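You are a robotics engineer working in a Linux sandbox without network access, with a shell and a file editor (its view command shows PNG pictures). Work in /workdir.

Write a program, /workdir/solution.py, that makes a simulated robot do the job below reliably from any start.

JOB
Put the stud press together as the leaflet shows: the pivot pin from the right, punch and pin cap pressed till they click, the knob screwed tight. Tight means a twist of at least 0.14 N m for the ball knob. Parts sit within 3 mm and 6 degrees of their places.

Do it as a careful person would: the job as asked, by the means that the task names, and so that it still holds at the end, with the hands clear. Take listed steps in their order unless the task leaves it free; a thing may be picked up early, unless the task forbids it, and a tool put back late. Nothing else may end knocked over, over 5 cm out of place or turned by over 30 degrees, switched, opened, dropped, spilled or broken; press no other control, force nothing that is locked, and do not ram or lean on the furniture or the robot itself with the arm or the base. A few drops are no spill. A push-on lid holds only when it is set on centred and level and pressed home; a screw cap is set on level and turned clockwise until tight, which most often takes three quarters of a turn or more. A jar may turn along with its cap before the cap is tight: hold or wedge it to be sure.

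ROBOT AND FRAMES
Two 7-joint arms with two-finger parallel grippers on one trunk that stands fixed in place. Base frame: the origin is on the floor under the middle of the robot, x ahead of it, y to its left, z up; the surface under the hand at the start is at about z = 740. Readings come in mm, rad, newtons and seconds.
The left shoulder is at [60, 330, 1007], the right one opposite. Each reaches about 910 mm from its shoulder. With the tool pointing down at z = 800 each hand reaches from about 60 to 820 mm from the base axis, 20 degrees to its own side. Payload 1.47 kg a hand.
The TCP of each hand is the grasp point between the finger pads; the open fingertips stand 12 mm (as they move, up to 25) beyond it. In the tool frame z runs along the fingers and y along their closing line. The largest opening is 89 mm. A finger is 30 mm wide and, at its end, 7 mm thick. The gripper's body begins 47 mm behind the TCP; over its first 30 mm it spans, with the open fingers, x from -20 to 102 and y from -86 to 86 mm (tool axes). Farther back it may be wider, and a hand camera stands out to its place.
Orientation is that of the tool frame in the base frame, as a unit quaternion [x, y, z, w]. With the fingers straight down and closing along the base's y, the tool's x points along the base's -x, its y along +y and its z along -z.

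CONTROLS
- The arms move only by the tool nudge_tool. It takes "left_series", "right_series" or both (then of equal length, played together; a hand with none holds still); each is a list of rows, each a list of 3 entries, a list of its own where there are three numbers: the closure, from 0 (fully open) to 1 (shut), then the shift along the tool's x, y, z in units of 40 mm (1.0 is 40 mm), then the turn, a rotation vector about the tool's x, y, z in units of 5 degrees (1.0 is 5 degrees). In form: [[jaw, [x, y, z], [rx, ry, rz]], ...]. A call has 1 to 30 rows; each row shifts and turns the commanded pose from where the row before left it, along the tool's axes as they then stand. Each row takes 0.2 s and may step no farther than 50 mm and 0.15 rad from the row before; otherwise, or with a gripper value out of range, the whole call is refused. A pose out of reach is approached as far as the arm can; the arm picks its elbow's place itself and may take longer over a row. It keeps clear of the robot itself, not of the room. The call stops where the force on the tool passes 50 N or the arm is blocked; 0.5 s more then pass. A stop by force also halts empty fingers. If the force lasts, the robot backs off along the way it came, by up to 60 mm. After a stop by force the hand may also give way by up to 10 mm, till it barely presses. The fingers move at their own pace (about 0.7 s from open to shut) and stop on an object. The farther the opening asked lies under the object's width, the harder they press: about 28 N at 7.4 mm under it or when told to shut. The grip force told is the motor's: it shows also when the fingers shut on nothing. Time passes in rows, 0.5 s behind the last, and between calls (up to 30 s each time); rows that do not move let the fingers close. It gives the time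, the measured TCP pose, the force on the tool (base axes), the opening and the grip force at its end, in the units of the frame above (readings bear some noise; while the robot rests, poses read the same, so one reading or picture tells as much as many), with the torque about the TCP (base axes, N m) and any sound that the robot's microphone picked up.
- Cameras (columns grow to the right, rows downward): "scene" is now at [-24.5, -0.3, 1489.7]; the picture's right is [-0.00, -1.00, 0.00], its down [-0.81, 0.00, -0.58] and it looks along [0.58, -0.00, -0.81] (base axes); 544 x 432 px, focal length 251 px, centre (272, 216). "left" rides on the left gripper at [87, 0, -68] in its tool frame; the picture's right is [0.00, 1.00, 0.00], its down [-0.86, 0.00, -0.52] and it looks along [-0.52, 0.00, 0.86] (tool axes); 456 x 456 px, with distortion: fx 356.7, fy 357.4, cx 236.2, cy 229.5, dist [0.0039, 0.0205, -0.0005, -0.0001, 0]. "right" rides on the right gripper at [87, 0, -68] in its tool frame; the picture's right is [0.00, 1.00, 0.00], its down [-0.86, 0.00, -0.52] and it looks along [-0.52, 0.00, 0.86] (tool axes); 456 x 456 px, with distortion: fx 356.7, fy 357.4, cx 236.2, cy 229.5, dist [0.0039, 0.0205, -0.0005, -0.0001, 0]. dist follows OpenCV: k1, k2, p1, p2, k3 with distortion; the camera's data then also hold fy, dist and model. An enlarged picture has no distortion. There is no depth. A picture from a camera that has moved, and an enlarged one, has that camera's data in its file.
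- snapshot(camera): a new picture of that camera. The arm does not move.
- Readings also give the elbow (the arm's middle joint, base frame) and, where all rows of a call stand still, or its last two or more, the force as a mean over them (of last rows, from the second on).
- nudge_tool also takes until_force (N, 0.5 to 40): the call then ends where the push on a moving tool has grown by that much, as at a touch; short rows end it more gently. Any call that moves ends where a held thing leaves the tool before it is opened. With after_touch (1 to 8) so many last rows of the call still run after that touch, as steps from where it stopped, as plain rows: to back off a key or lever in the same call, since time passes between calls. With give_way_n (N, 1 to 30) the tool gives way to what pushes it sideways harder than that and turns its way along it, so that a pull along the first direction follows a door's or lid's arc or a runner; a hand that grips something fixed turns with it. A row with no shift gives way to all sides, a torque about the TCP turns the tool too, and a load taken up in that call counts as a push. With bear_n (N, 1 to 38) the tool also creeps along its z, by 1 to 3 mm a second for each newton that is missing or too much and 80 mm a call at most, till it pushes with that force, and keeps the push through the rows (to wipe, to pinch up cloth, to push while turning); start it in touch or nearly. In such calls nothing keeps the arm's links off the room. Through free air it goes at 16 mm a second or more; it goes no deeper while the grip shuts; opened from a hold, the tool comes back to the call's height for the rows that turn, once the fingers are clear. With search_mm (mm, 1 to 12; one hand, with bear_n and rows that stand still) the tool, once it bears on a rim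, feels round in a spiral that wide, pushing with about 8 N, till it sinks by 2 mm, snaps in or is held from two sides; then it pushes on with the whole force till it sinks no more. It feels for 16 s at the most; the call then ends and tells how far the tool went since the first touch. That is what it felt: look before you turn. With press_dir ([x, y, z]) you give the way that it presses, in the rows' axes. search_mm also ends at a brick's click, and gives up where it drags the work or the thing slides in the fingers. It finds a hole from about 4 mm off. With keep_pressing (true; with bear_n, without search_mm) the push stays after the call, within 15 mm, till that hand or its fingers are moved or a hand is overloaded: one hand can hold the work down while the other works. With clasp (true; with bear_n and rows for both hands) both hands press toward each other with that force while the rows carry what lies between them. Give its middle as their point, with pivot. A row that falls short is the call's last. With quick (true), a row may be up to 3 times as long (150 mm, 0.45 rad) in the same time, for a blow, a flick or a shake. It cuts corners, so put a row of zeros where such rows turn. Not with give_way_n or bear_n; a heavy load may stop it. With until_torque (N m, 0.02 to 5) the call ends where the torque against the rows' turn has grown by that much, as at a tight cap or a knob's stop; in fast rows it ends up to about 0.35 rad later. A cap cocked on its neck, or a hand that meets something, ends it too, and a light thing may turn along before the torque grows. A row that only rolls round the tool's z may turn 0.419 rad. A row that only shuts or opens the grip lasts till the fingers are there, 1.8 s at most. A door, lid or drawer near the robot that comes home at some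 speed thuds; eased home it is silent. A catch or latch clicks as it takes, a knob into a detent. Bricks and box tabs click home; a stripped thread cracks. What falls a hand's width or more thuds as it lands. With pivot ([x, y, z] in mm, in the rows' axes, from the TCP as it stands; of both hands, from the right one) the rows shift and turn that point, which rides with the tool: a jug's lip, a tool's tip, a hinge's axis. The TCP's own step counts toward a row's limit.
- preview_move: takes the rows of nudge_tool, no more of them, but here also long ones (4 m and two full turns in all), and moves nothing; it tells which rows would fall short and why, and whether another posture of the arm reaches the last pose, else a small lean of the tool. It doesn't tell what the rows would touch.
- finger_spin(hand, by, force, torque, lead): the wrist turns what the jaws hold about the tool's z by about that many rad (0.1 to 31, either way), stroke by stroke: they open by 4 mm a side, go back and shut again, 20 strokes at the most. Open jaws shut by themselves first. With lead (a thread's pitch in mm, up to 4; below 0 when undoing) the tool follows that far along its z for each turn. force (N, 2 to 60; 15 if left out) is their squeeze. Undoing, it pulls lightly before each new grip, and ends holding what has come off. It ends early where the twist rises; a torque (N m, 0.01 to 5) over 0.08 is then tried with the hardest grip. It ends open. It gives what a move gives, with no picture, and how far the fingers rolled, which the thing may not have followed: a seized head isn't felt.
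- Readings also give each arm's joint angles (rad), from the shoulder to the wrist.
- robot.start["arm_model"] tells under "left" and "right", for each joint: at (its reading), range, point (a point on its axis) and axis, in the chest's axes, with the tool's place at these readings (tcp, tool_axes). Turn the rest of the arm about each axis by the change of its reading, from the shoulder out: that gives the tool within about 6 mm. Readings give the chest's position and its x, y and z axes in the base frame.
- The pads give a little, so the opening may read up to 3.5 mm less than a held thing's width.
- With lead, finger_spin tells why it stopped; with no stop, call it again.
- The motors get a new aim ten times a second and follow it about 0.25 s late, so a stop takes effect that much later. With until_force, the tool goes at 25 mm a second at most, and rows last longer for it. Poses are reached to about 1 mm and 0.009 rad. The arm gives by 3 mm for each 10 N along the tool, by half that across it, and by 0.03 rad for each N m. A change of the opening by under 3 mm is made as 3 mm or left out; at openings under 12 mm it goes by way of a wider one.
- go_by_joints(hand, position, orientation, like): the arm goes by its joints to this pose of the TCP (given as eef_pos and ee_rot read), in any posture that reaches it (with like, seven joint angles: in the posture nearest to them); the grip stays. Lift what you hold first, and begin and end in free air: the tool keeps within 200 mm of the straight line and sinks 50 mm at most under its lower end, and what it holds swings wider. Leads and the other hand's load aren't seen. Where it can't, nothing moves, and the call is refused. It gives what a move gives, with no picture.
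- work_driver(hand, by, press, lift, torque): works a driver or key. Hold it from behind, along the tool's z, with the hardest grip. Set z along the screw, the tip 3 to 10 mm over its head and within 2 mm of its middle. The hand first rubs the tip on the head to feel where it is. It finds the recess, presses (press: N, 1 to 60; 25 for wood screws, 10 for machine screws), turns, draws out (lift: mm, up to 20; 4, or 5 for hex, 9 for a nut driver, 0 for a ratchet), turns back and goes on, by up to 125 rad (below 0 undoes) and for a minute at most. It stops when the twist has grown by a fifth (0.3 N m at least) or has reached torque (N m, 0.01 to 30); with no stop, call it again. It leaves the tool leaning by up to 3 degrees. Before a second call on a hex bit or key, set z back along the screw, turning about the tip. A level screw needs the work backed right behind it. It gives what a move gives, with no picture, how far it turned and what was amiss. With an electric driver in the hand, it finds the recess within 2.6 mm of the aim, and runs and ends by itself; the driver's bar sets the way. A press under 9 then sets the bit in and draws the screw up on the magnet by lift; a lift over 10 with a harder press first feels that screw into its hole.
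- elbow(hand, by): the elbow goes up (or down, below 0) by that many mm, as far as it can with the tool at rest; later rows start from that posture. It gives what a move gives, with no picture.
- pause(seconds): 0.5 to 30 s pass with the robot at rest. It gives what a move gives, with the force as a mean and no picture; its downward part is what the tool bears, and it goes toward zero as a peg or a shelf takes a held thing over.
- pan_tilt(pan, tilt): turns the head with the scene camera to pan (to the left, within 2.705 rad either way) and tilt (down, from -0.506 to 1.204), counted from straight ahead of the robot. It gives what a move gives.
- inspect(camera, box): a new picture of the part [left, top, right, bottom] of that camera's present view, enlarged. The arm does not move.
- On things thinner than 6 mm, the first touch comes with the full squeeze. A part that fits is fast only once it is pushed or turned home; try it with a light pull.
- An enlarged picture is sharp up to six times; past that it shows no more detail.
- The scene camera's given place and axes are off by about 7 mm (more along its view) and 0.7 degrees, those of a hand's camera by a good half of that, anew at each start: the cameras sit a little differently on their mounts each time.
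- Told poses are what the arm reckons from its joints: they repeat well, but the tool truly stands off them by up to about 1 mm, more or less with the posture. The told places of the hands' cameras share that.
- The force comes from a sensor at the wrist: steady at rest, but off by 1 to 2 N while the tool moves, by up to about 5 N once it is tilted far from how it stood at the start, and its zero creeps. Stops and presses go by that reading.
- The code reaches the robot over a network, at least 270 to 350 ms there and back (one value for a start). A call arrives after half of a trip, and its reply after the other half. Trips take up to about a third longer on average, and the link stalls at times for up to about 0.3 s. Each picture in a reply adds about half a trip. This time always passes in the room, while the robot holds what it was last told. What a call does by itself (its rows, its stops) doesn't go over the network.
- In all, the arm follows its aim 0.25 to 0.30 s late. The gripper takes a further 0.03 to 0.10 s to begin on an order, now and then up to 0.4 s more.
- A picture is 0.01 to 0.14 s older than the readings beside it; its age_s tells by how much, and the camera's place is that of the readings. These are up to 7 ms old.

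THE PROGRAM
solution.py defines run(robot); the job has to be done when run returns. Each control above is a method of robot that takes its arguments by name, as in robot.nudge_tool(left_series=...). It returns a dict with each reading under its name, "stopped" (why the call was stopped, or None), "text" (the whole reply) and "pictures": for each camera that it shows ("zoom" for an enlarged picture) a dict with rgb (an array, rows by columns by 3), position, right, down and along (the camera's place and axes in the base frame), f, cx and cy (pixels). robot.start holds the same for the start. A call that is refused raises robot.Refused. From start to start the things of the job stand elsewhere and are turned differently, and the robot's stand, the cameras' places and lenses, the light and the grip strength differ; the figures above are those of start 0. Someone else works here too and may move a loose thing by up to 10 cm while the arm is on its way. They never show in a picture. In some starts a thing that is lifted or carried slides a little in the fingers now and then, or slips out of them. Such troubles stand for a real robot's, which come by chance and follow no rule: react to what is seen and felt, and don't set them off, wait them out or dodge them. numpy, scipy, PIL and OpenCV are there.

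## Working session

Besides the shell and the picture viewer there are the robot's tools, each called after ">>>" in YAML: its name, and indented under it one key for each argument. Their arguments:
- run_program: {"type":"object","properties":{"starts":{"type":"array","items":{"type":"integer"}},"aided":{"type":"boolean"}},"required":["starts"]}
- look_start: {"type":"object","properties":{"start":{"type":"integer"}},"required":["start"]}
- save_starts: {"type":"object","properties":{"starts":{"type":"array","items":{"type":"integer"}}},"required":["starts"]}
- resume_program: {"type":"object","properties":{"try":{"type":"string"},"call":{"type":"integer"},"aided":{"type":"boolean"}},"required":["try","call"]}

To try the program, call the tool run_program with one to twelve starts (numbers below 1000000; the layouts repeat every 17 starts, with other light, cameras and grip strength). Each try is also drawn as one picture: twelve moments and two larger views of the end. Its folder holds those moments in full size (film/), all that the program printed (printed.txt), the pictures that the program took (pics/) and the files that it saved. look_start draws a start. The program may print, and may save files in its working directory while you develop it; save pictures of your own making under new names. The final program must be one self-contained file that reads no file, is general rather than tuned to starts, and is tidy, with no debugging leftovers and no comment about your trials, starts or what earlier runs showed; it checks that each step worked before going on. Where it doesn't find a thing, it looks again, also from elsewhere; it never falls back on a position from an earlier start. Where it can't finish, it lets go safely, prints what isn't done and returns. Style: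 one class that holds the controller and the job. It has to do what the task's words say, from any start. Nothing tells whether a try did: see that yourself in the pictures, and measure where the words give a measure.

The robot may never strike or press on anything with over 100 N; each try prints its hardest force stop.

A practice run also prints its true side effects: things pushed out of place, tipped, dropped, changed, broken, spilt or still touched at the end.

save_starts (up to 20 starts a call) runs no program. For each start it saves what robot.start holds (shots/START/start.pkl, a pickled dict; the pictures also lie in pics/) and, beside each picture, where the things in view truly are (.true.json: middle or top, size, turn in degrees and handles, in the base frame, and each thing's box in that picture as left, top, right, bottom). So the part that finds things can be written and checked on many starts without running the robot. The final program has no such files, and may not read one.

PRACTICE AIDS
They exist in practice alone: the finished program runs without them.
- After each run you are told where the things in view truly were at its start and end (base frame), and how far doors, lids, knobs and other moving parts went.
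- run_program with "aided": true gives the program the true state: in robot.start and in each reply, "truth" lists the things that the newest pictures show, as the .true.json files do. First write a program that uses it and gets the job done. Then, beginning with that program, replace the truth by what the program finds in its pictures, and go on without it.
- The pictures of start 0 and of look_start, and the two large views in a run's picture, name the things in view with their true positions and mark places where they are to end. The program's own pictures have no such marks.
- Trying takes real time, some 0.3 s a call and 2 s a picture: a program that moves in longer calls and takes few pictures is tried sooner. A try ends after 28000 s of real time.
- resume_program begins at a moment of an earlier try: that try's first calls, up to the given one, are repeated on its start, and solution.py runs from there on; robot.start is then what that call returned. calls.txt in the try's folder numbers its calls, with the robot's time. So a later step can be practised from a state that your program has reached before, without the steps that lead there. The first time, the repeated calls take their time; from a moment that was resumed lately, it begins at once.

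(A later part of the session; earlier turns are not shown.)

```bash
cd /workdir && cat src/c_eye.py
```

```text
    # ------------------------------------------------------------ seeing

    def eye(self, view):
        """The pose of the camera that took a picture."""
        return inv(self.station[view.camera]) @ view.told @ self.mount[view.camera]

    def look(self, camera, point=None, radius=None, tiles=1):
        """An undistorted picture, enlarged round a point if one is given, put together from tiles."""
        plain = self.plain[camera]
        middle = half = plain.size / 2
        if point is not None:
            eye = self.eye(plain) if camera == 'scene' else self.tool(camera) @ CAMERA @ self.mount[camera]
            ahead = carry(inv(eye), np.array(point, float))
            half = np.clip(plain.f * radius / max(ahead[2], 1) * half / half.min(), half / 6, half)
            middle = np.clip(project(plain, ahead), half, plain.size - half)
        whole, side = None, 2 * half / (0.95 * tiles + 0.05)
        for corner in itertools.product(range(tiles), repeat=2):
            corner = middle - half + 0.95 * side * corner
            corners = np.round([corner, corner + side]).astype(int).ravel().tolist()
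            tile = self.call('inspect', camera=camera, box=corners)['pictures']['zoom']
            if whole is None:
                size = (np.array(tile['rgb'].shape[:2]) * (0.95 * tiles + 0.05)).astype(int) - 8 * (tiles - 1)
                whole = dict(tile, rgb=np.full((*size, 3), np.nan, np.float32))
            scale = whole['f'] / tile['f']
            shift = [whole[key] - 0.5 - scale * (tile[key] - 0.5) for key in ('cx', 'cy')]
            laid = cv2.warpAffine(
                np.float32(tile['rgb']) + 1, np.c_[np.eye(2) * scale, shift], size[::-1],
                flags=cv2.INTER_NEAREST if tiles == 1 else cv2.INTER_LINEAR, borderValue=(np.nan,) * 3)
            ratio = whole['rgb'] / laid
            gain = np.nanmedian(ratio, (0, 1)) if np.isfinite(ratio).any() else 1
            whole['rgb'] = np.where(np.isnan(whole['rgb']), laid * gain, whole['rgb'])
        whole['rgb'] = np.nan_to_num(whole['rgb'], nan=np.nanmedian(whole['rgb']))
        return picture(camera, whole, sum((moved(self.body(hand), self.station[hand]) for hand in self.hands), []))

    def screens(self, view, name):
        """All that may hide a thing in a picture."""
        arms = [thing for thing in view.arms if distance(view.told[None, :3, 3], [thing])[0] > 12]
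        arms = moved(arms, inv(self.station[view.camera]))
        if name in SHAPES:
            return arms + self.fixtures([name]) + solids(self.leaflet[:1])
        return arms + [solid for part, at in self.parts.items() for solid in solids(SHAPES[part], at)]

    def template(self, name, direction, count):
        """About count points, with tangents, of a thing's outline as seen from a direction."""
        key = name, *direction, count
        if key not in self.templates:
            points, tangents = outline(self.looks[name][0], MIDDLES[name] + unit(direction) * 700, 1.5)
            if name == 'ram' and direction[0] > 1:  # the polished shaft shows a streak along its axis
                streak = np.array([(9, 0, z) for z in range(4, 84, 3)])
                points, tangents = np.vstack([points, streak]), np.vstack([tangents, 0 * streak + UP])
            flat = points - np.outer(points @ unit(direction), unit(direction))
            apart = np.sort(np.unique(np.round(flat / 2.5), axis=0, return_index=True)[1])
            chosen = apart[np.linspace(0, len(apart) - 1, count).astype(int)]
            self.templates[key] = points[chosen].astype(np.float32), tangents[chosen].astype(np.float32)
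        return self.templates[key]

    def depth_map(self, view, name):
        """How far each pixel may look for a thing: up to other things, and not at all on their edges."""
        if name not in view.maps:
            rays = np.mgrid[2:view.size[1]:4, 2:view.size[0]:4][::-1].transpose(1, 2, 0)
            rays = np.dstack([(rays - view.centre) / view.f, np.ones(rays.shape[:2])])
            eye = self.eye(view)
            things = moved(self.screens(view, name), inv(eye))
            depth = 2000 * (1 - cover(2000 * rays.reshape(-1, 3), np.zeros(3), things).reshape(rays.shape[:2]))
            depth[[0, -1]] = depth[:, [0, -1]] = -100
            depth = cv2.resize(depth.astype(np.float32) + 4, view.size, interpolation=cv2.INTER_NEAREST)
            if name in SHAPES:
                known = sum((moved(SHAPES[part], at) for part, at in self.parts.items() if part != name),
                            moved(LOOKS['frame'][0], self.frame) + BOARD + RING)
                points = carry(inv(eye), outline(known, eye[:3, 3], 1.5)[0])
                points = points[sample(view, depth, project(view, points)) > points[:, 2] - 4]
                for pixel, away in zip(project(view, points), points[:, 2]):
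                    cv2.circle(depth, np.round(pixel).astype(int), int(1.5 + 1.5 * view.f / max(away, 60)), -100, -1)
            view.maps[name] = depth
        return view.maps[name]

    def match(self, name, poses, view, blur, count=60):
        """A picture's evidence for a thing at each pose: below 0 where it should show there and doesn't."""
        _, colour, marks, _ = self.looks[name]
        depth, poses = self.depth_map(view, name), (inv(self.eye(view)) @ poses).astype(np.float32)
        marks = carry(poses, np.array(marks, np.float32))
        middles, pixels = marks.mean(1), project(view, marks)
        seen = sample(view, depth, pixels) > marks[..., 2]
        score = -0.15 * seen.mean(1)
        white = self.white.get(view.camera, np.full(3, np.median(view.rgb)))
        hue = ((sample(view, tint_map(view, colour, white), pixels) * seen).sum(1) + 0.01) / (seen.sum(1) + 0.02)
        shown = np.flatnonzero(inside(view, project(view, middles), -60) & (middles[:, 2] > 30) & (hue > 0.1))
        poses, middles, hue = poses[shown], middles[shown], np.minimum(0.2 + 1.3 * hue[shown, None], 1)
        toward = -unit(np.einsum('nij,ni->nj', poses[:, :3, :3], middles))
        if name in ROUND:
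            poses = poses @ pose(turn=np.degrees(np.arctan2(toward[:, 1:2], toward[:, :1])) * UP).astype(np.float32)
            toward = np.c_[norm(toward[:, :2], axis=1), 0 * shown, toward[:, 2]]
        groups = np.round(toward * 6).astype(int)
        codes = (groups + 6) @ [1, 13, 169]
        for code in np.unique(codes):
            chosen = np.flatnonzero(codes == code)
            points, tangents = self.template(name, groups[chosen[0]], count)
            points, tangents = carry(poses[chosen], points), tangents @ poses[chosen, :3, :3].transpose(0, 2, 1)
            x, y = (tangents[..., i] * points[..., 2] - points[..., i] * tangents[..., 2] for i in (0, 1))
            pixels = project(view, points)
            edges = sample(view, edge_map(view, blur * view.f / np.median(middles[chosen, 2])), pixels)
            agreed = (edges[..., 0] * (x * x - y * y) + edges[..., 1] * 2 * x * y) / (x * x + y * y + 1e-3)
            seen = sample(view, depth, pixels) > points[..., 2]
            score[shown[chosen]] = ((agreed * hue[chosen] - 0.15) * seen).mean(1)
        return score

    def narrow(self, name, poses, views, stages, axes=np.eye(3), doubt=None):
        """Jitters and selects poses in stages of (blur, kept, shift, turn); the best one and its evidence."""
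        for blur, kept, shift, turn in stages:
            poses = np.repeat(poses, max(1, 1500 // len(poses)), axis=0)
            jitter = self.rng.normal(size=(2, len(poses), 3)) * self.rng.uniform(0, 1.3, (len(poses), 1))
            middles = carry(poses, MIDDLES[name][None])[:, 0]
            poses = pose(middles + (jitter[0] * shift) @ axes.T, (jitter[1] * turn) @ axes.T) @ pose(-middles) @ poses
            scores = np.array([self.match(name, poses, view, blur) for view in views]).T
            best = np.argsort((doubt(poses) if doubt else 0) - scores.sum(1))[:kept]
            poses, scores = poses[best], scores[best]
        return poses[0], scores[0]

    def fit(self, name, views, model, leeway, start=0.0, reaches=(5, 3, 2, 2)):
        """Parameters, expected within leeway of 0, that lay the shapes' edges on those of the pictures.

        model(parameters, k) is the shapes' pose in the frame of camera k.  Also tells the share of
        the visible edges that was found in each picture.
        """
        shapes, leeway = self.looks[name][0], np.array(leeway, float)
        found = 0 * leeway + start
        screens = [moved(self.screens(view, name), inv(self.eye(view))) for view in views]
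        for reach in reaches:
            slopes, offsets, weights, owners = [], [], [], []
            for k, view in enumerate(views):
                at = model(found, k)
                step = 5 * norm(carry(at, shapes[0][1][:3, 3])) / view.f
                points, tangents = outline(shapes, inv(at)[:3, 3], step)
                ahead = carry(at, points)
                seen = (inside(view, project(view, ahead), 4) & (ahead[:, 2] > 30)
                        & (cover(ahead, np.zeros(3), screens[k], 1.5) == 0))
                if not seen.any():
                    continue
                points, pixels = points[seen], project(view, ahead[seen])
                normals = unit(project(view, carry(at, points + 0.1 * tangents[seen])) - pixels)[:, ::-1] * [1, -1]
                offset, clear = nearest_edges(view, pixels, normals, reach)
                slope = np.array([((project(view, carry(model(found + 0.01 * nudge, k), points)) - pixels)
                                   * normals).sum(1) / 0.01 for nudge in np.eye(len(found))]).T
                for values, new in zip((slopes, offsets, weights, owners),
                                       (slope, offset + slope @ found, clear, np.full(len(clear), k))):
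                    values.append(new)
            if not slopes:
                return found, np.zeros(len(views))
            slopes, offsets, weights, owners = map(np.concatenate, (slopes, offsets, weights, owners))
            for scale in (reach / 2, reach / 3, reach / 3):
                weighted = slopes.T * weights / (1 + ((offsets - slopes @ found) / scale) ** 2) * 0.3
                found = np.linalg.solve(weighted @ slopes + np.diag(leeway ** -2), weighted @ offsets)
        good = (abs(offsets - slopes @ found) < 1.2) & (weights > 0.15)
        return found, np.bincount(owners, good, len(views)) / np.maximum(np.bincount(owners, None, len(views)), 20)

    def ground(self, points):
        """The height of what lies under some points."""
        height = np.full(len(points), TABLE)
        for _, at, half in solids(BOARD) + solids(CASTING[:2], self.frame):
            over = (abs((points[:, :2] - at[:2, 3]) @ at[:2, :2]) < half[:2]).all(1)
            height[over] = np.maximum(height[over], at[2, 3] + half[2])
        return height

    def resting(self, name, spots, yaws, heights=None):
        """The poses in which a thing may rest with its middle over some spots."""
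        shapes, _, marks, tilts = self.looks[name]
        out = []
        for tilt in tilts:
            for yaw in [0] if name in ROUND and tilt % 180 == 0 else yaws:
                at = pose(turn=(0, 0, yaw)) @ pose(turn=(tilt, 0, 0)) @ pose(-np.mean(marks, 0))
                points = skin(solids(shapes, at), 6)
                foot = points[points[:, 2] < points[:, 2].min() + 1].mean(0)
                floor = self.ground(spots + foot[:2]) - points[:, 2].min() if heights is None else heights
                out.append(np.float32(pose(np.c_[spots, floor + 0 * spots[:, 0]]) @ at))
        return np.concatenate(out)

    def search(self, name, views, poses, blur=4.0, rivals=12):
        """The best of many poses, bettered, and each picture's evidence for it."""
        scores = np.concatenate([sum(self.match(name, some, view, blur, 36) for view in views)
                                 for some in np.array_split(poses, len(poses) // 100000 + 1)])
        poses, found = poses[np.argsort(-scores)[:20000]], []
        length = np.ptp(skin(solids(self.looks[name][0]), 30), axis=0).max()
        spin = 50 * blur / length
        stages = [(blur * size, kept, np.array([1, 1, 0.4]) * blur * size, np.array([1.2, 1.2, 2]) * spin * size)
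                  for size, kept in ((0.75, 60), (0.5, 25), (0.35, 10), (0.25, 1))]
        while len(poses) and len(found) < rivals:
            middles = carry(poses, MIDDLES[name][None])[:, 0]
            axes = poses[:, :3, 2:3] if name in ROUND else poses[:, :3, :3]
            alike = (norm(middles - middles[0], axis=1) < 15 + length / 4) & ((axes * axes[0]).sum(1).min(1) > 0.8)
            found.append(self.narrow(name, poses[alike][:60], views, stages))
            poses = poses[~alike]
        return max(found, key=lambda pair: pair[1].sum())

    def refine(self, name, at, views, shift, turn, axes=np.eye(3), rough=None):
        """A pose bettered by the pictures' edges, within so many mm and degrees along the given axes."""
        eyes, middle = [inv(self.eye(view)) for view in views], carry(at, MIDDLES[name])
        start = np.eye(4) if rough is None else pose(-middle) @ rough @ inv(at) @ pose(middle)
        start = np.r_[start[:3, 3] @ axes, Rotation.from_matrix(start[:3, :3]).as_rotvec(degrees=True) @ axes]

        def changed(by):
            return pose(middle + axes @ by[:3], axes @ by[3:6]) @ pose(-middle) @ at

        def model(by, k):  # each view has a depth of its own, so that a part's apparent size doesn't place it
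            return pose(unit(carry(eyes[k], middle)) * by[6 + k]) @ eyes[k] @ changed(by)

        depths = np.full(len(views), 5.0 if name in ROUND else 0.01)
        found, shares = self.fit(name, views, model, np.r_[shift, turn, depths], np.r_[start, 0 * depths])
        return changed(found), shares

    def anchored(self, view):
        """The view, with its camera's place put right by the edges of the press in it."""
        at, shares = self.refine('frame', self.frame, [view], [0.7] * 3, [0.12] * 3)
        if shares[0] > 0.5:
            station = self.station[view.camera]
            view.told = station @ self.frame @ inv(at) @ inv(station) @ view.told
        return view

    def press_moved(self, hand):
        """Whether the head's camera, or else the hand's, shows the press elsewhere than it was."""
        shifts = np.mgrid[-110:111:5, -110:111:5, 0:1].reshape(3, -1).T
        near, scores = norm(shifts, axis=1) < 20, 0
        for camera in 'scene', hand:
            view = self.look(camera, carry(self.frame, MIDDLES['frame']), 260)
            scores = scores + self.match('frame', pose(shifts) @ self.frame, view, 3)
            if scores[near].max() > scores[~near].max() + 0.03:
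                return False
        return scores[near].max() < scores[~near].max() - 0.1

    def follow_frame(self):
        """Notes how far the press has been pushed, and with it all that belongs on it."""
        rough, shift, turn = self.frame, np.array([3, 3, 0.001]), np.array([0.001, 0.001, 1.5])
        for wide in False, True:
            if wide:
                spots = np.mgrid[-150:150:6, -150:150:6].reshape(2, -1).T
                poses = self.resting('frame', spots, np.arange(-40, 41, 4), heights=MIDDLES['frame'][2])
                rough = self.search('frame', [self.look('scene', (10, 0, 100), 330)], poses, 5, 3)[0]
                rough = pose((*rough[:2, 3], 0), UP * np.degrees(np.arctan2(rough[1, 0], rough[0, 0])))
            view = self.look('scene', carry(rough, np.array([10, 0, 100])), 170)
            rough, _ = self.narrow('frame', rough[None], [view], [(3, 20, shift, turn), (1, 1, shift / 3, turn / 3)])
            at, shares = max((self.refine('frame', pose((x, 0, 0)) @ rough, [view], shift, turn)
                              for x in (0, -4, 4, -8, 8)), key=lambda fit: fit[1][0])
            if shares[0] > 0.75:
                change, self.frame = at @ inv(self.frame), at
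                self.goals = {name: change @ goal for name, goal in self.goals.items()}
                self.parts.update({name: change @ self.parts[name] for name in self.done})
                return

    def measure(self, name, cameras, shift=(3, 3, 3), turn=(3, 3, 3), focus=None, lead=0.12):
        """Betters a part's pose from close pictures and tells their evidence for it.

        The part may be off by about shift and turn: along the tool's axes if a hand holds it.  A pose that is
        farther off in the fingers counts only if its evidence has this lead.
        """
        at, holder = self.place(name), self.holder(name)
        point, radius = focus or (MIDDLES[name], {'lever': 105, 'ram': 70}.get(name, 42))
        views = [self.look(camera, carry(at, np.array(point)), radius) for camera in cameras]
        if distance(carry(at, np.array([point])), solids(FRAME, self.frame))[0] < 60:
            views = [self.anchored(view) for view in views]
        axes = self.tool(holder)[:3, :3] if holder else np.eye(3)
        stages = [(blur, kept, np.multiply(shift, size), np.multiply(turn, size)) for blur, kept, size in (
            (2.5, 100, 1), (1.2, 60, 0.6), (0.8, 30, 0.4), (0.6, 10, 0.25), (0.6, 1, 0.1))]

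        def doubt(poses):
            off = (carry(poses, MIDDLES[name][None])[:, 0] - carry(at, MIDDLES[name])) @ axes / shift
            tipped = np.degrees(np.cross(at[:3, 2], poses[:, :3, 2])) @ axes / turn
            return 0.02 * (off ** 2 + tipped ** 2).sum(1)

        rough, evidence = self.narrow(name, at[None], views, stages, axes, doubt)
        if holder:  # it may also have slid or swung far between the pads
            x, z, swing = np.mgrid[-15:16:2.5, -15:16:2.5, -60:61:3].reshape(3, -1, 1)
            pads = self.tool(holder) @ pose((0, 0, 18))
            slid = pads @ pose(x * (1, 0, 0) + z * UP, swing * (0, 1, 0)) @ inv(pads) @ at
            slid = slid[np.argsort(-sum(self.match(name, slid, view, 2.5) for view in views))[:300]]
            pinched = carry(inv(at), pads[None, :3, 3])
            rival, support = self.narrow(name, slid, views, [
                (blur, kept, np.array([1, 0.4, 1]) * blur, np.array([0.3, 1, 0.3]) * blur)
                for blur, kept in ((2, 100), (1.2, 30), (0.8, 10), (0.6, 1))], axes,
                lambda poses: 0.008 * norm(carry(poses, pinched)[:, 0] - pads[:3, 3], axis=1))
            if support.sum() > max(evidence.sum() + lead, 0.25):
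                at, rough, evidence = realigned(at, rival) if name in ROUND else rival, rival, support
        if name == 'lever' and name not in self.done:  # its long edges still match when it is shifted along them
            shifts = np.arange(-110, 111, 2)
            slid = rough @ pose(shifts[:, None] * (1, 0, 0))
            scores = sum(self.match(name, slid, view, 1.5, 200) for view in views)
            if scores.max() > scores[abs(shifts) < 12].max() + 0.08:
                at = rough = slid[scores.argmax()]
        rough = realigned(at, rough) if name in ROUND else rough
        fine, _ = self.refine(name, at, views, shift, turn, axes, rough)
        if evidence.max() > 0.1:
            self.put(name, realigned(at, fine) if name in ROUND else fine)
        return evidence

    def watch(self, hand, points, across=None, keep_off=(), name=None):
        """Takes a hand to where its camera sees some points, if possible square to another line of sight."""
        points, things = np.array(points, float), self.room(hand) + list(keep_off)
        screens = self.room(hand, [name])
        tools, costs = [], []
        for azimuth, height, away in itertools.product(np.radians(range(0, 360, 30)), (0.15, 0.6, 1.5, 6), (190, 260)):
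            toward = -unit([np.cos(azimuth), np.sin(azimuth), height])
            eye = pointing(points.mean(0) - toward * away, toward, UP)
            cost = 8 * (cover(points, eye[:3, 3], screens) > 0).mean() + away / 150
            cost += 0 if across is None else 4 * (toward @ unit(across)) ** 2
            tools += [eye @ pose(turn=(0, 0, roll)) @ inv(CAMERA) for roll in range(0, 360, 90)]
            costs += [cost] * 4
        costs += np.maximum(35 - self.hand_gap(np.array(tools), self.width(hand), things, 15), 0) * 0.3
        plan = self.best(hand, np.array(tools)[:, None], things, [self.width(hand)], costs, 60)
        if plan.path is None:
            raise RuntimeError(f'the {hand} camera finds no place to look from')
        self.travel(hand, plan.path[0], plan.posture)

    def calibrate(self, view, doubt):
        """Measures the press in one more picture and adjusts that camera's mount and station to all of them."""
        camera = view.camera
        stages = [(doubt * size, kept, doubt * size, doubt * size / 8)
                  for size, kept in ((1, 60), (0.5, 20), (0.25, 5), (0.1, 1))]
        at, _ = self.narrow('press', np.eye(4)[None], [view], stages)
        before = self.station[camera]
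        self.station[camera] = before @ at
        at, shares = self.refine('press', np.eye(4), [view], [5] * 3, [2] * 3)
        ahead, self.station[camera] = inv(self.eye(view)) @ at, before
        if shares[0] < 0.5:
            return False
        view.maps.clear()
        self.sightings[camera].append((view, ahead))
        views, aheads = zip(*self.sightings[camera])
        level = pose(before[:3, 3], UP * np.degrees(np.arctan2(before[1, 0], before[0, 0])))
        leeway = np.array([100] * 3 + [0.1, 0.1, 10] + [4, 4, 6] + [0.5] * 3 + [0.3] * 3 * len(views))
        corners = np.array([[0, -60, 30], [0, 60, 30], [-40, 0, 180], [80, 0, 200], [60, 0, 0]], float)

        def model(by, k):
            return (inv(pose(by[12:].reshape(-1, 3)[k]) @ views[k].told @ pose(by[6:9], by[9:12]))
                    @ level @ pose(by[:3], by[3:6]))

        def misfit(by):
            return np.concatenate([by / leeway] + [(carry(model(by, k), corners) - carry(seen, corners)).ravel() / 2
                                                   for k, seen in enumerate(aheads)])

        by = least_squares(misfit, 0 * leeway).x
        for _ in range(2):
            self.station[camera], self.mount[camera] = level @ pose(by[:3], by[3:6]), pose(by[6:9], by[9:12])
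            by, shares = self.fit('press', views, model, leeway, start=by, reaches=(4, 2))
        self.station[camera], self.mount[camera] = level @ pose(by[:3], by[3:6]), pose(by[6:9], by[9:12])
        wood = np.mgrid[-125:135:8, -235:235:8, 1:2].reshape(3, -1).T
        pixels = project(view, carry(inv(self.eye(view)), wood))
        shown = inside(view, pixels) & (cover(wood, self.eye(view)[:3, 3], self.screens(view, 'knob')) == 0)
        if shown.sum() > 300:
            self.white.setdefault(camera, np.median(sample(view, view.rgb, pixels[shown]), 0) / WOOD)
        return True

    def find_press(self):
        """Finds the press with the head's camera, turning the head if need be, and then the leaflet."""
        spots = np.mgrid[250:800:12, -400:400:12].reshape(2, -1).T
        poses = self.resting('press', spots, np.arange(-32, 33, 4), heights=119)
        for turn in (None, (0.0, 0.95), (0.4, 0.85), (-0.4, 0.85)):
            if turn:
                self.call('pan_tilt', pan=turn[0], tilt=turn[1])
            self.station['scene'] = BENCH_TOP
            wide = self.plain['scene'] = self.look('scene')
            at, evidence = self.search('press', [wide], poses, 10, 3)
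            self.station['scene'] = self.station['scene'] @ at
            if evidence[0] > 0.15 and self.calibrate(self.look('scene', (0, 0, 0), 330), 5):
                break
        else:
            raise RuntimeError("the press can't be found")
        self.station = dict.fromkeys(self.station, self.station['scene'])
        spots = np.mgrid[200:520:14, -400:480:14].reshape(2, -1).T
        at, evidence = self.search('leaflet', [wide], self.resting('leaflet', spots, np.arange(-40, 41, 4)), 10, 3)
        stand = pose((*at[:2, 3], TABLE), UP * np.degrees(np.arctan2(at[1, 0], at[0, 0])))
        self.leaflet = moved(LEAFLET, stand) if evidence[0] > 0.2 else [box((200, 500), (-200, 500), (TABLE, 270))]

    def outlooks(self, hand):
        """Tool poses from which a hand's camera sees its side of the board; the first two see all of it."""
        side = SIDE[hand]
        return [pointing((-30, side * 150, 340), (-0.25, 0, -1), (-1, 0, 0)),
                pointing((10, side * 150, 340), (0.25, 0, -1), (1, 0, 0)),
                self.frame @ pointing((-10, side * 70, 290), (0, -side * 0.2, -1), (0, side, 0)),
                self.frame @ pointing((0, side * 150, 225), (0.1, -side, -0.15), UP)]

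    def set_up(self):
        """Finds the press, measures it with each camera and takes the first survey pictures."""
        for hand in self.hands:
            self.open_to(hand, 89)
            self.park(hand)
        shapes, colour, marks, tilts = LOOKS['frame']
        shapes, marks = moved(shapes, self.frame) + BOARD + RING, carry(self.frame, np.array(marks))
        self.looks['press'] = shapes, colour, marks, tilts
        self.templates, self.sightings = {}, {camera: [] for camera in self.plain}
        self.find_press()
        self.parts = dict(SOCKETS)
        self.views = [self.look('scene', (30, 0, 0), 330, 2)]
        for hand in self.hands:
            for k, outlook in enumerate(self.outlooks(hand)):
                self.travel(hand, outlook)
                if k < 2:
                    view = self.look(hand, tiles=2)
                    self.views.append(view)
                else:
                    view = self.look(hand, carry(self.frame, np.array([10, 0, 130])), 130)
                self.calibrate(view, 4 if self.sightings[hand] else 12)
            if len(self.sightings[hand]) < 3:
                raise RuntimeError(f"the {hand} camera can't make out the press")
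            self.park(hand)
        self.ready = True

    def take_survey(self, shift=0):
        """Fresh pictures of the whole board from the head and from each free hand."""
        free = [hand for hand in self.hands if hand not in self.held]
        for hand in free:
            self.park(hand)
        self.views.append(self.look('scene', (30 + shift, 0, 0), 330, 2))
        for hand in free:
            for outlook in self.outlooks(hand)[:2]:
                self.travel(hand, pose((shift, 0, abs(shift) / 2)) @ outlook)
                self.views.append(self.look(hand, tiles=2))
            self.park(hand)

    def locate(self, name):
        """Finds a loose part in the survey's pictures; while it is in doubt, looks closer or from elsewhere."""
        spots = np.mgrid[-270:330:6, -300:330:6].reshape(2, -1).T
        spots = spots[distance(np.c_[spots, self.ground(spots) + 12], self.fixtures() + solids(NEIGHBOURS)) > 6]
        homes = np.float32([SOCKETS.get(name, self.goals[name]), self.goals[name]])
        poses = np.r_[self.resting(name, spots, np.arange(0, 360, 10)), homes]
        free = [hand for hand in self.hands if hand not in self.held]
        shifts, examined = [-120, 120] + [0] * (not self.views), []
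        while True:
            at, evidence = self.search(name, self.views, poses) if self.views else (np.eye(4), np.zeros(1))
            middle = carry(at, MIDDLES[name])
            for view in self.views:
                view.maps.clear()
            if evidence.sum() > 0.7 and (evidence > 0.1).sum() > 1 and np.sort(evidence)[-3:].sum() > 0.45:
                break
            again = sum(norm(middle - spot) < 25 for spot in examined)
            if evidence.sum() > 0.2 and again < 2 and len(examined) < 6 and free:
                hand = free[0] if middle[1] > 0 else free[-1]
                points = carry(at, np.array(LOOKS[name][2], float))
                self.watch(hand, points + UP * 3, middle - self.eye(self.views[-1])[:3, 3])
                self.views.append(self.look(hand, middle, 110))
                self.park(hand)
                examined.append(middle)
            elif shifts:
                self.take_survey(shifts.pop())
            else:
                raise RuntimeError(f"the {name} can't be found")
        if name != 'spring':
            at = self.refine(name, at, self.views, [2] * 3, [3] * 3)[0]
        self.parts[name] = self.settled(name, at)

    def settled(self, name, at):
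        """The resting pose that lies close to a measured one, if there is one."""
        middle, (x, y, _) = carry(at, MIDDLES[name]), at[:3, 2]
        if name in SOCKETS and norm(carry(SOCKETS[name], MIDDLES[name]) - middle) < 4.5 and angle(at[:3, 2], -UP) < 15:
            return SOCKETS[name]
        yaw = np.arctan2(x, -y) if name in ROUND else np.arctan2(at[1, 0], at[0, 0])
        for rest in self.resting(name, middle[None, :2], [np.degrees(yaw)]):
            leeway = {'knob': 25, 'lever': 3}.get(name, 12 if abs(rest[2, 2]) > 0.99 else 5)
            if (angle(rest[:3, 2], at[:3, 2]) < leeway and norm(carry(rest, MIDDLES[name]) - middle) < 4.5
                    and (name in ROUND or abs(rest[2, 0] - at[2, 0]) < 0.03)):
                return rest
        return at

    def survey(self):
        """Locates all parts whose place isn't known."""
        for name in ('lever', 'knob', 'cap', 'die', 'punch', 'ram', 'spring', 'pin'):
            if name not in self.parts and not self.holder(name):
                self.locate(name)
        self.views = []
```

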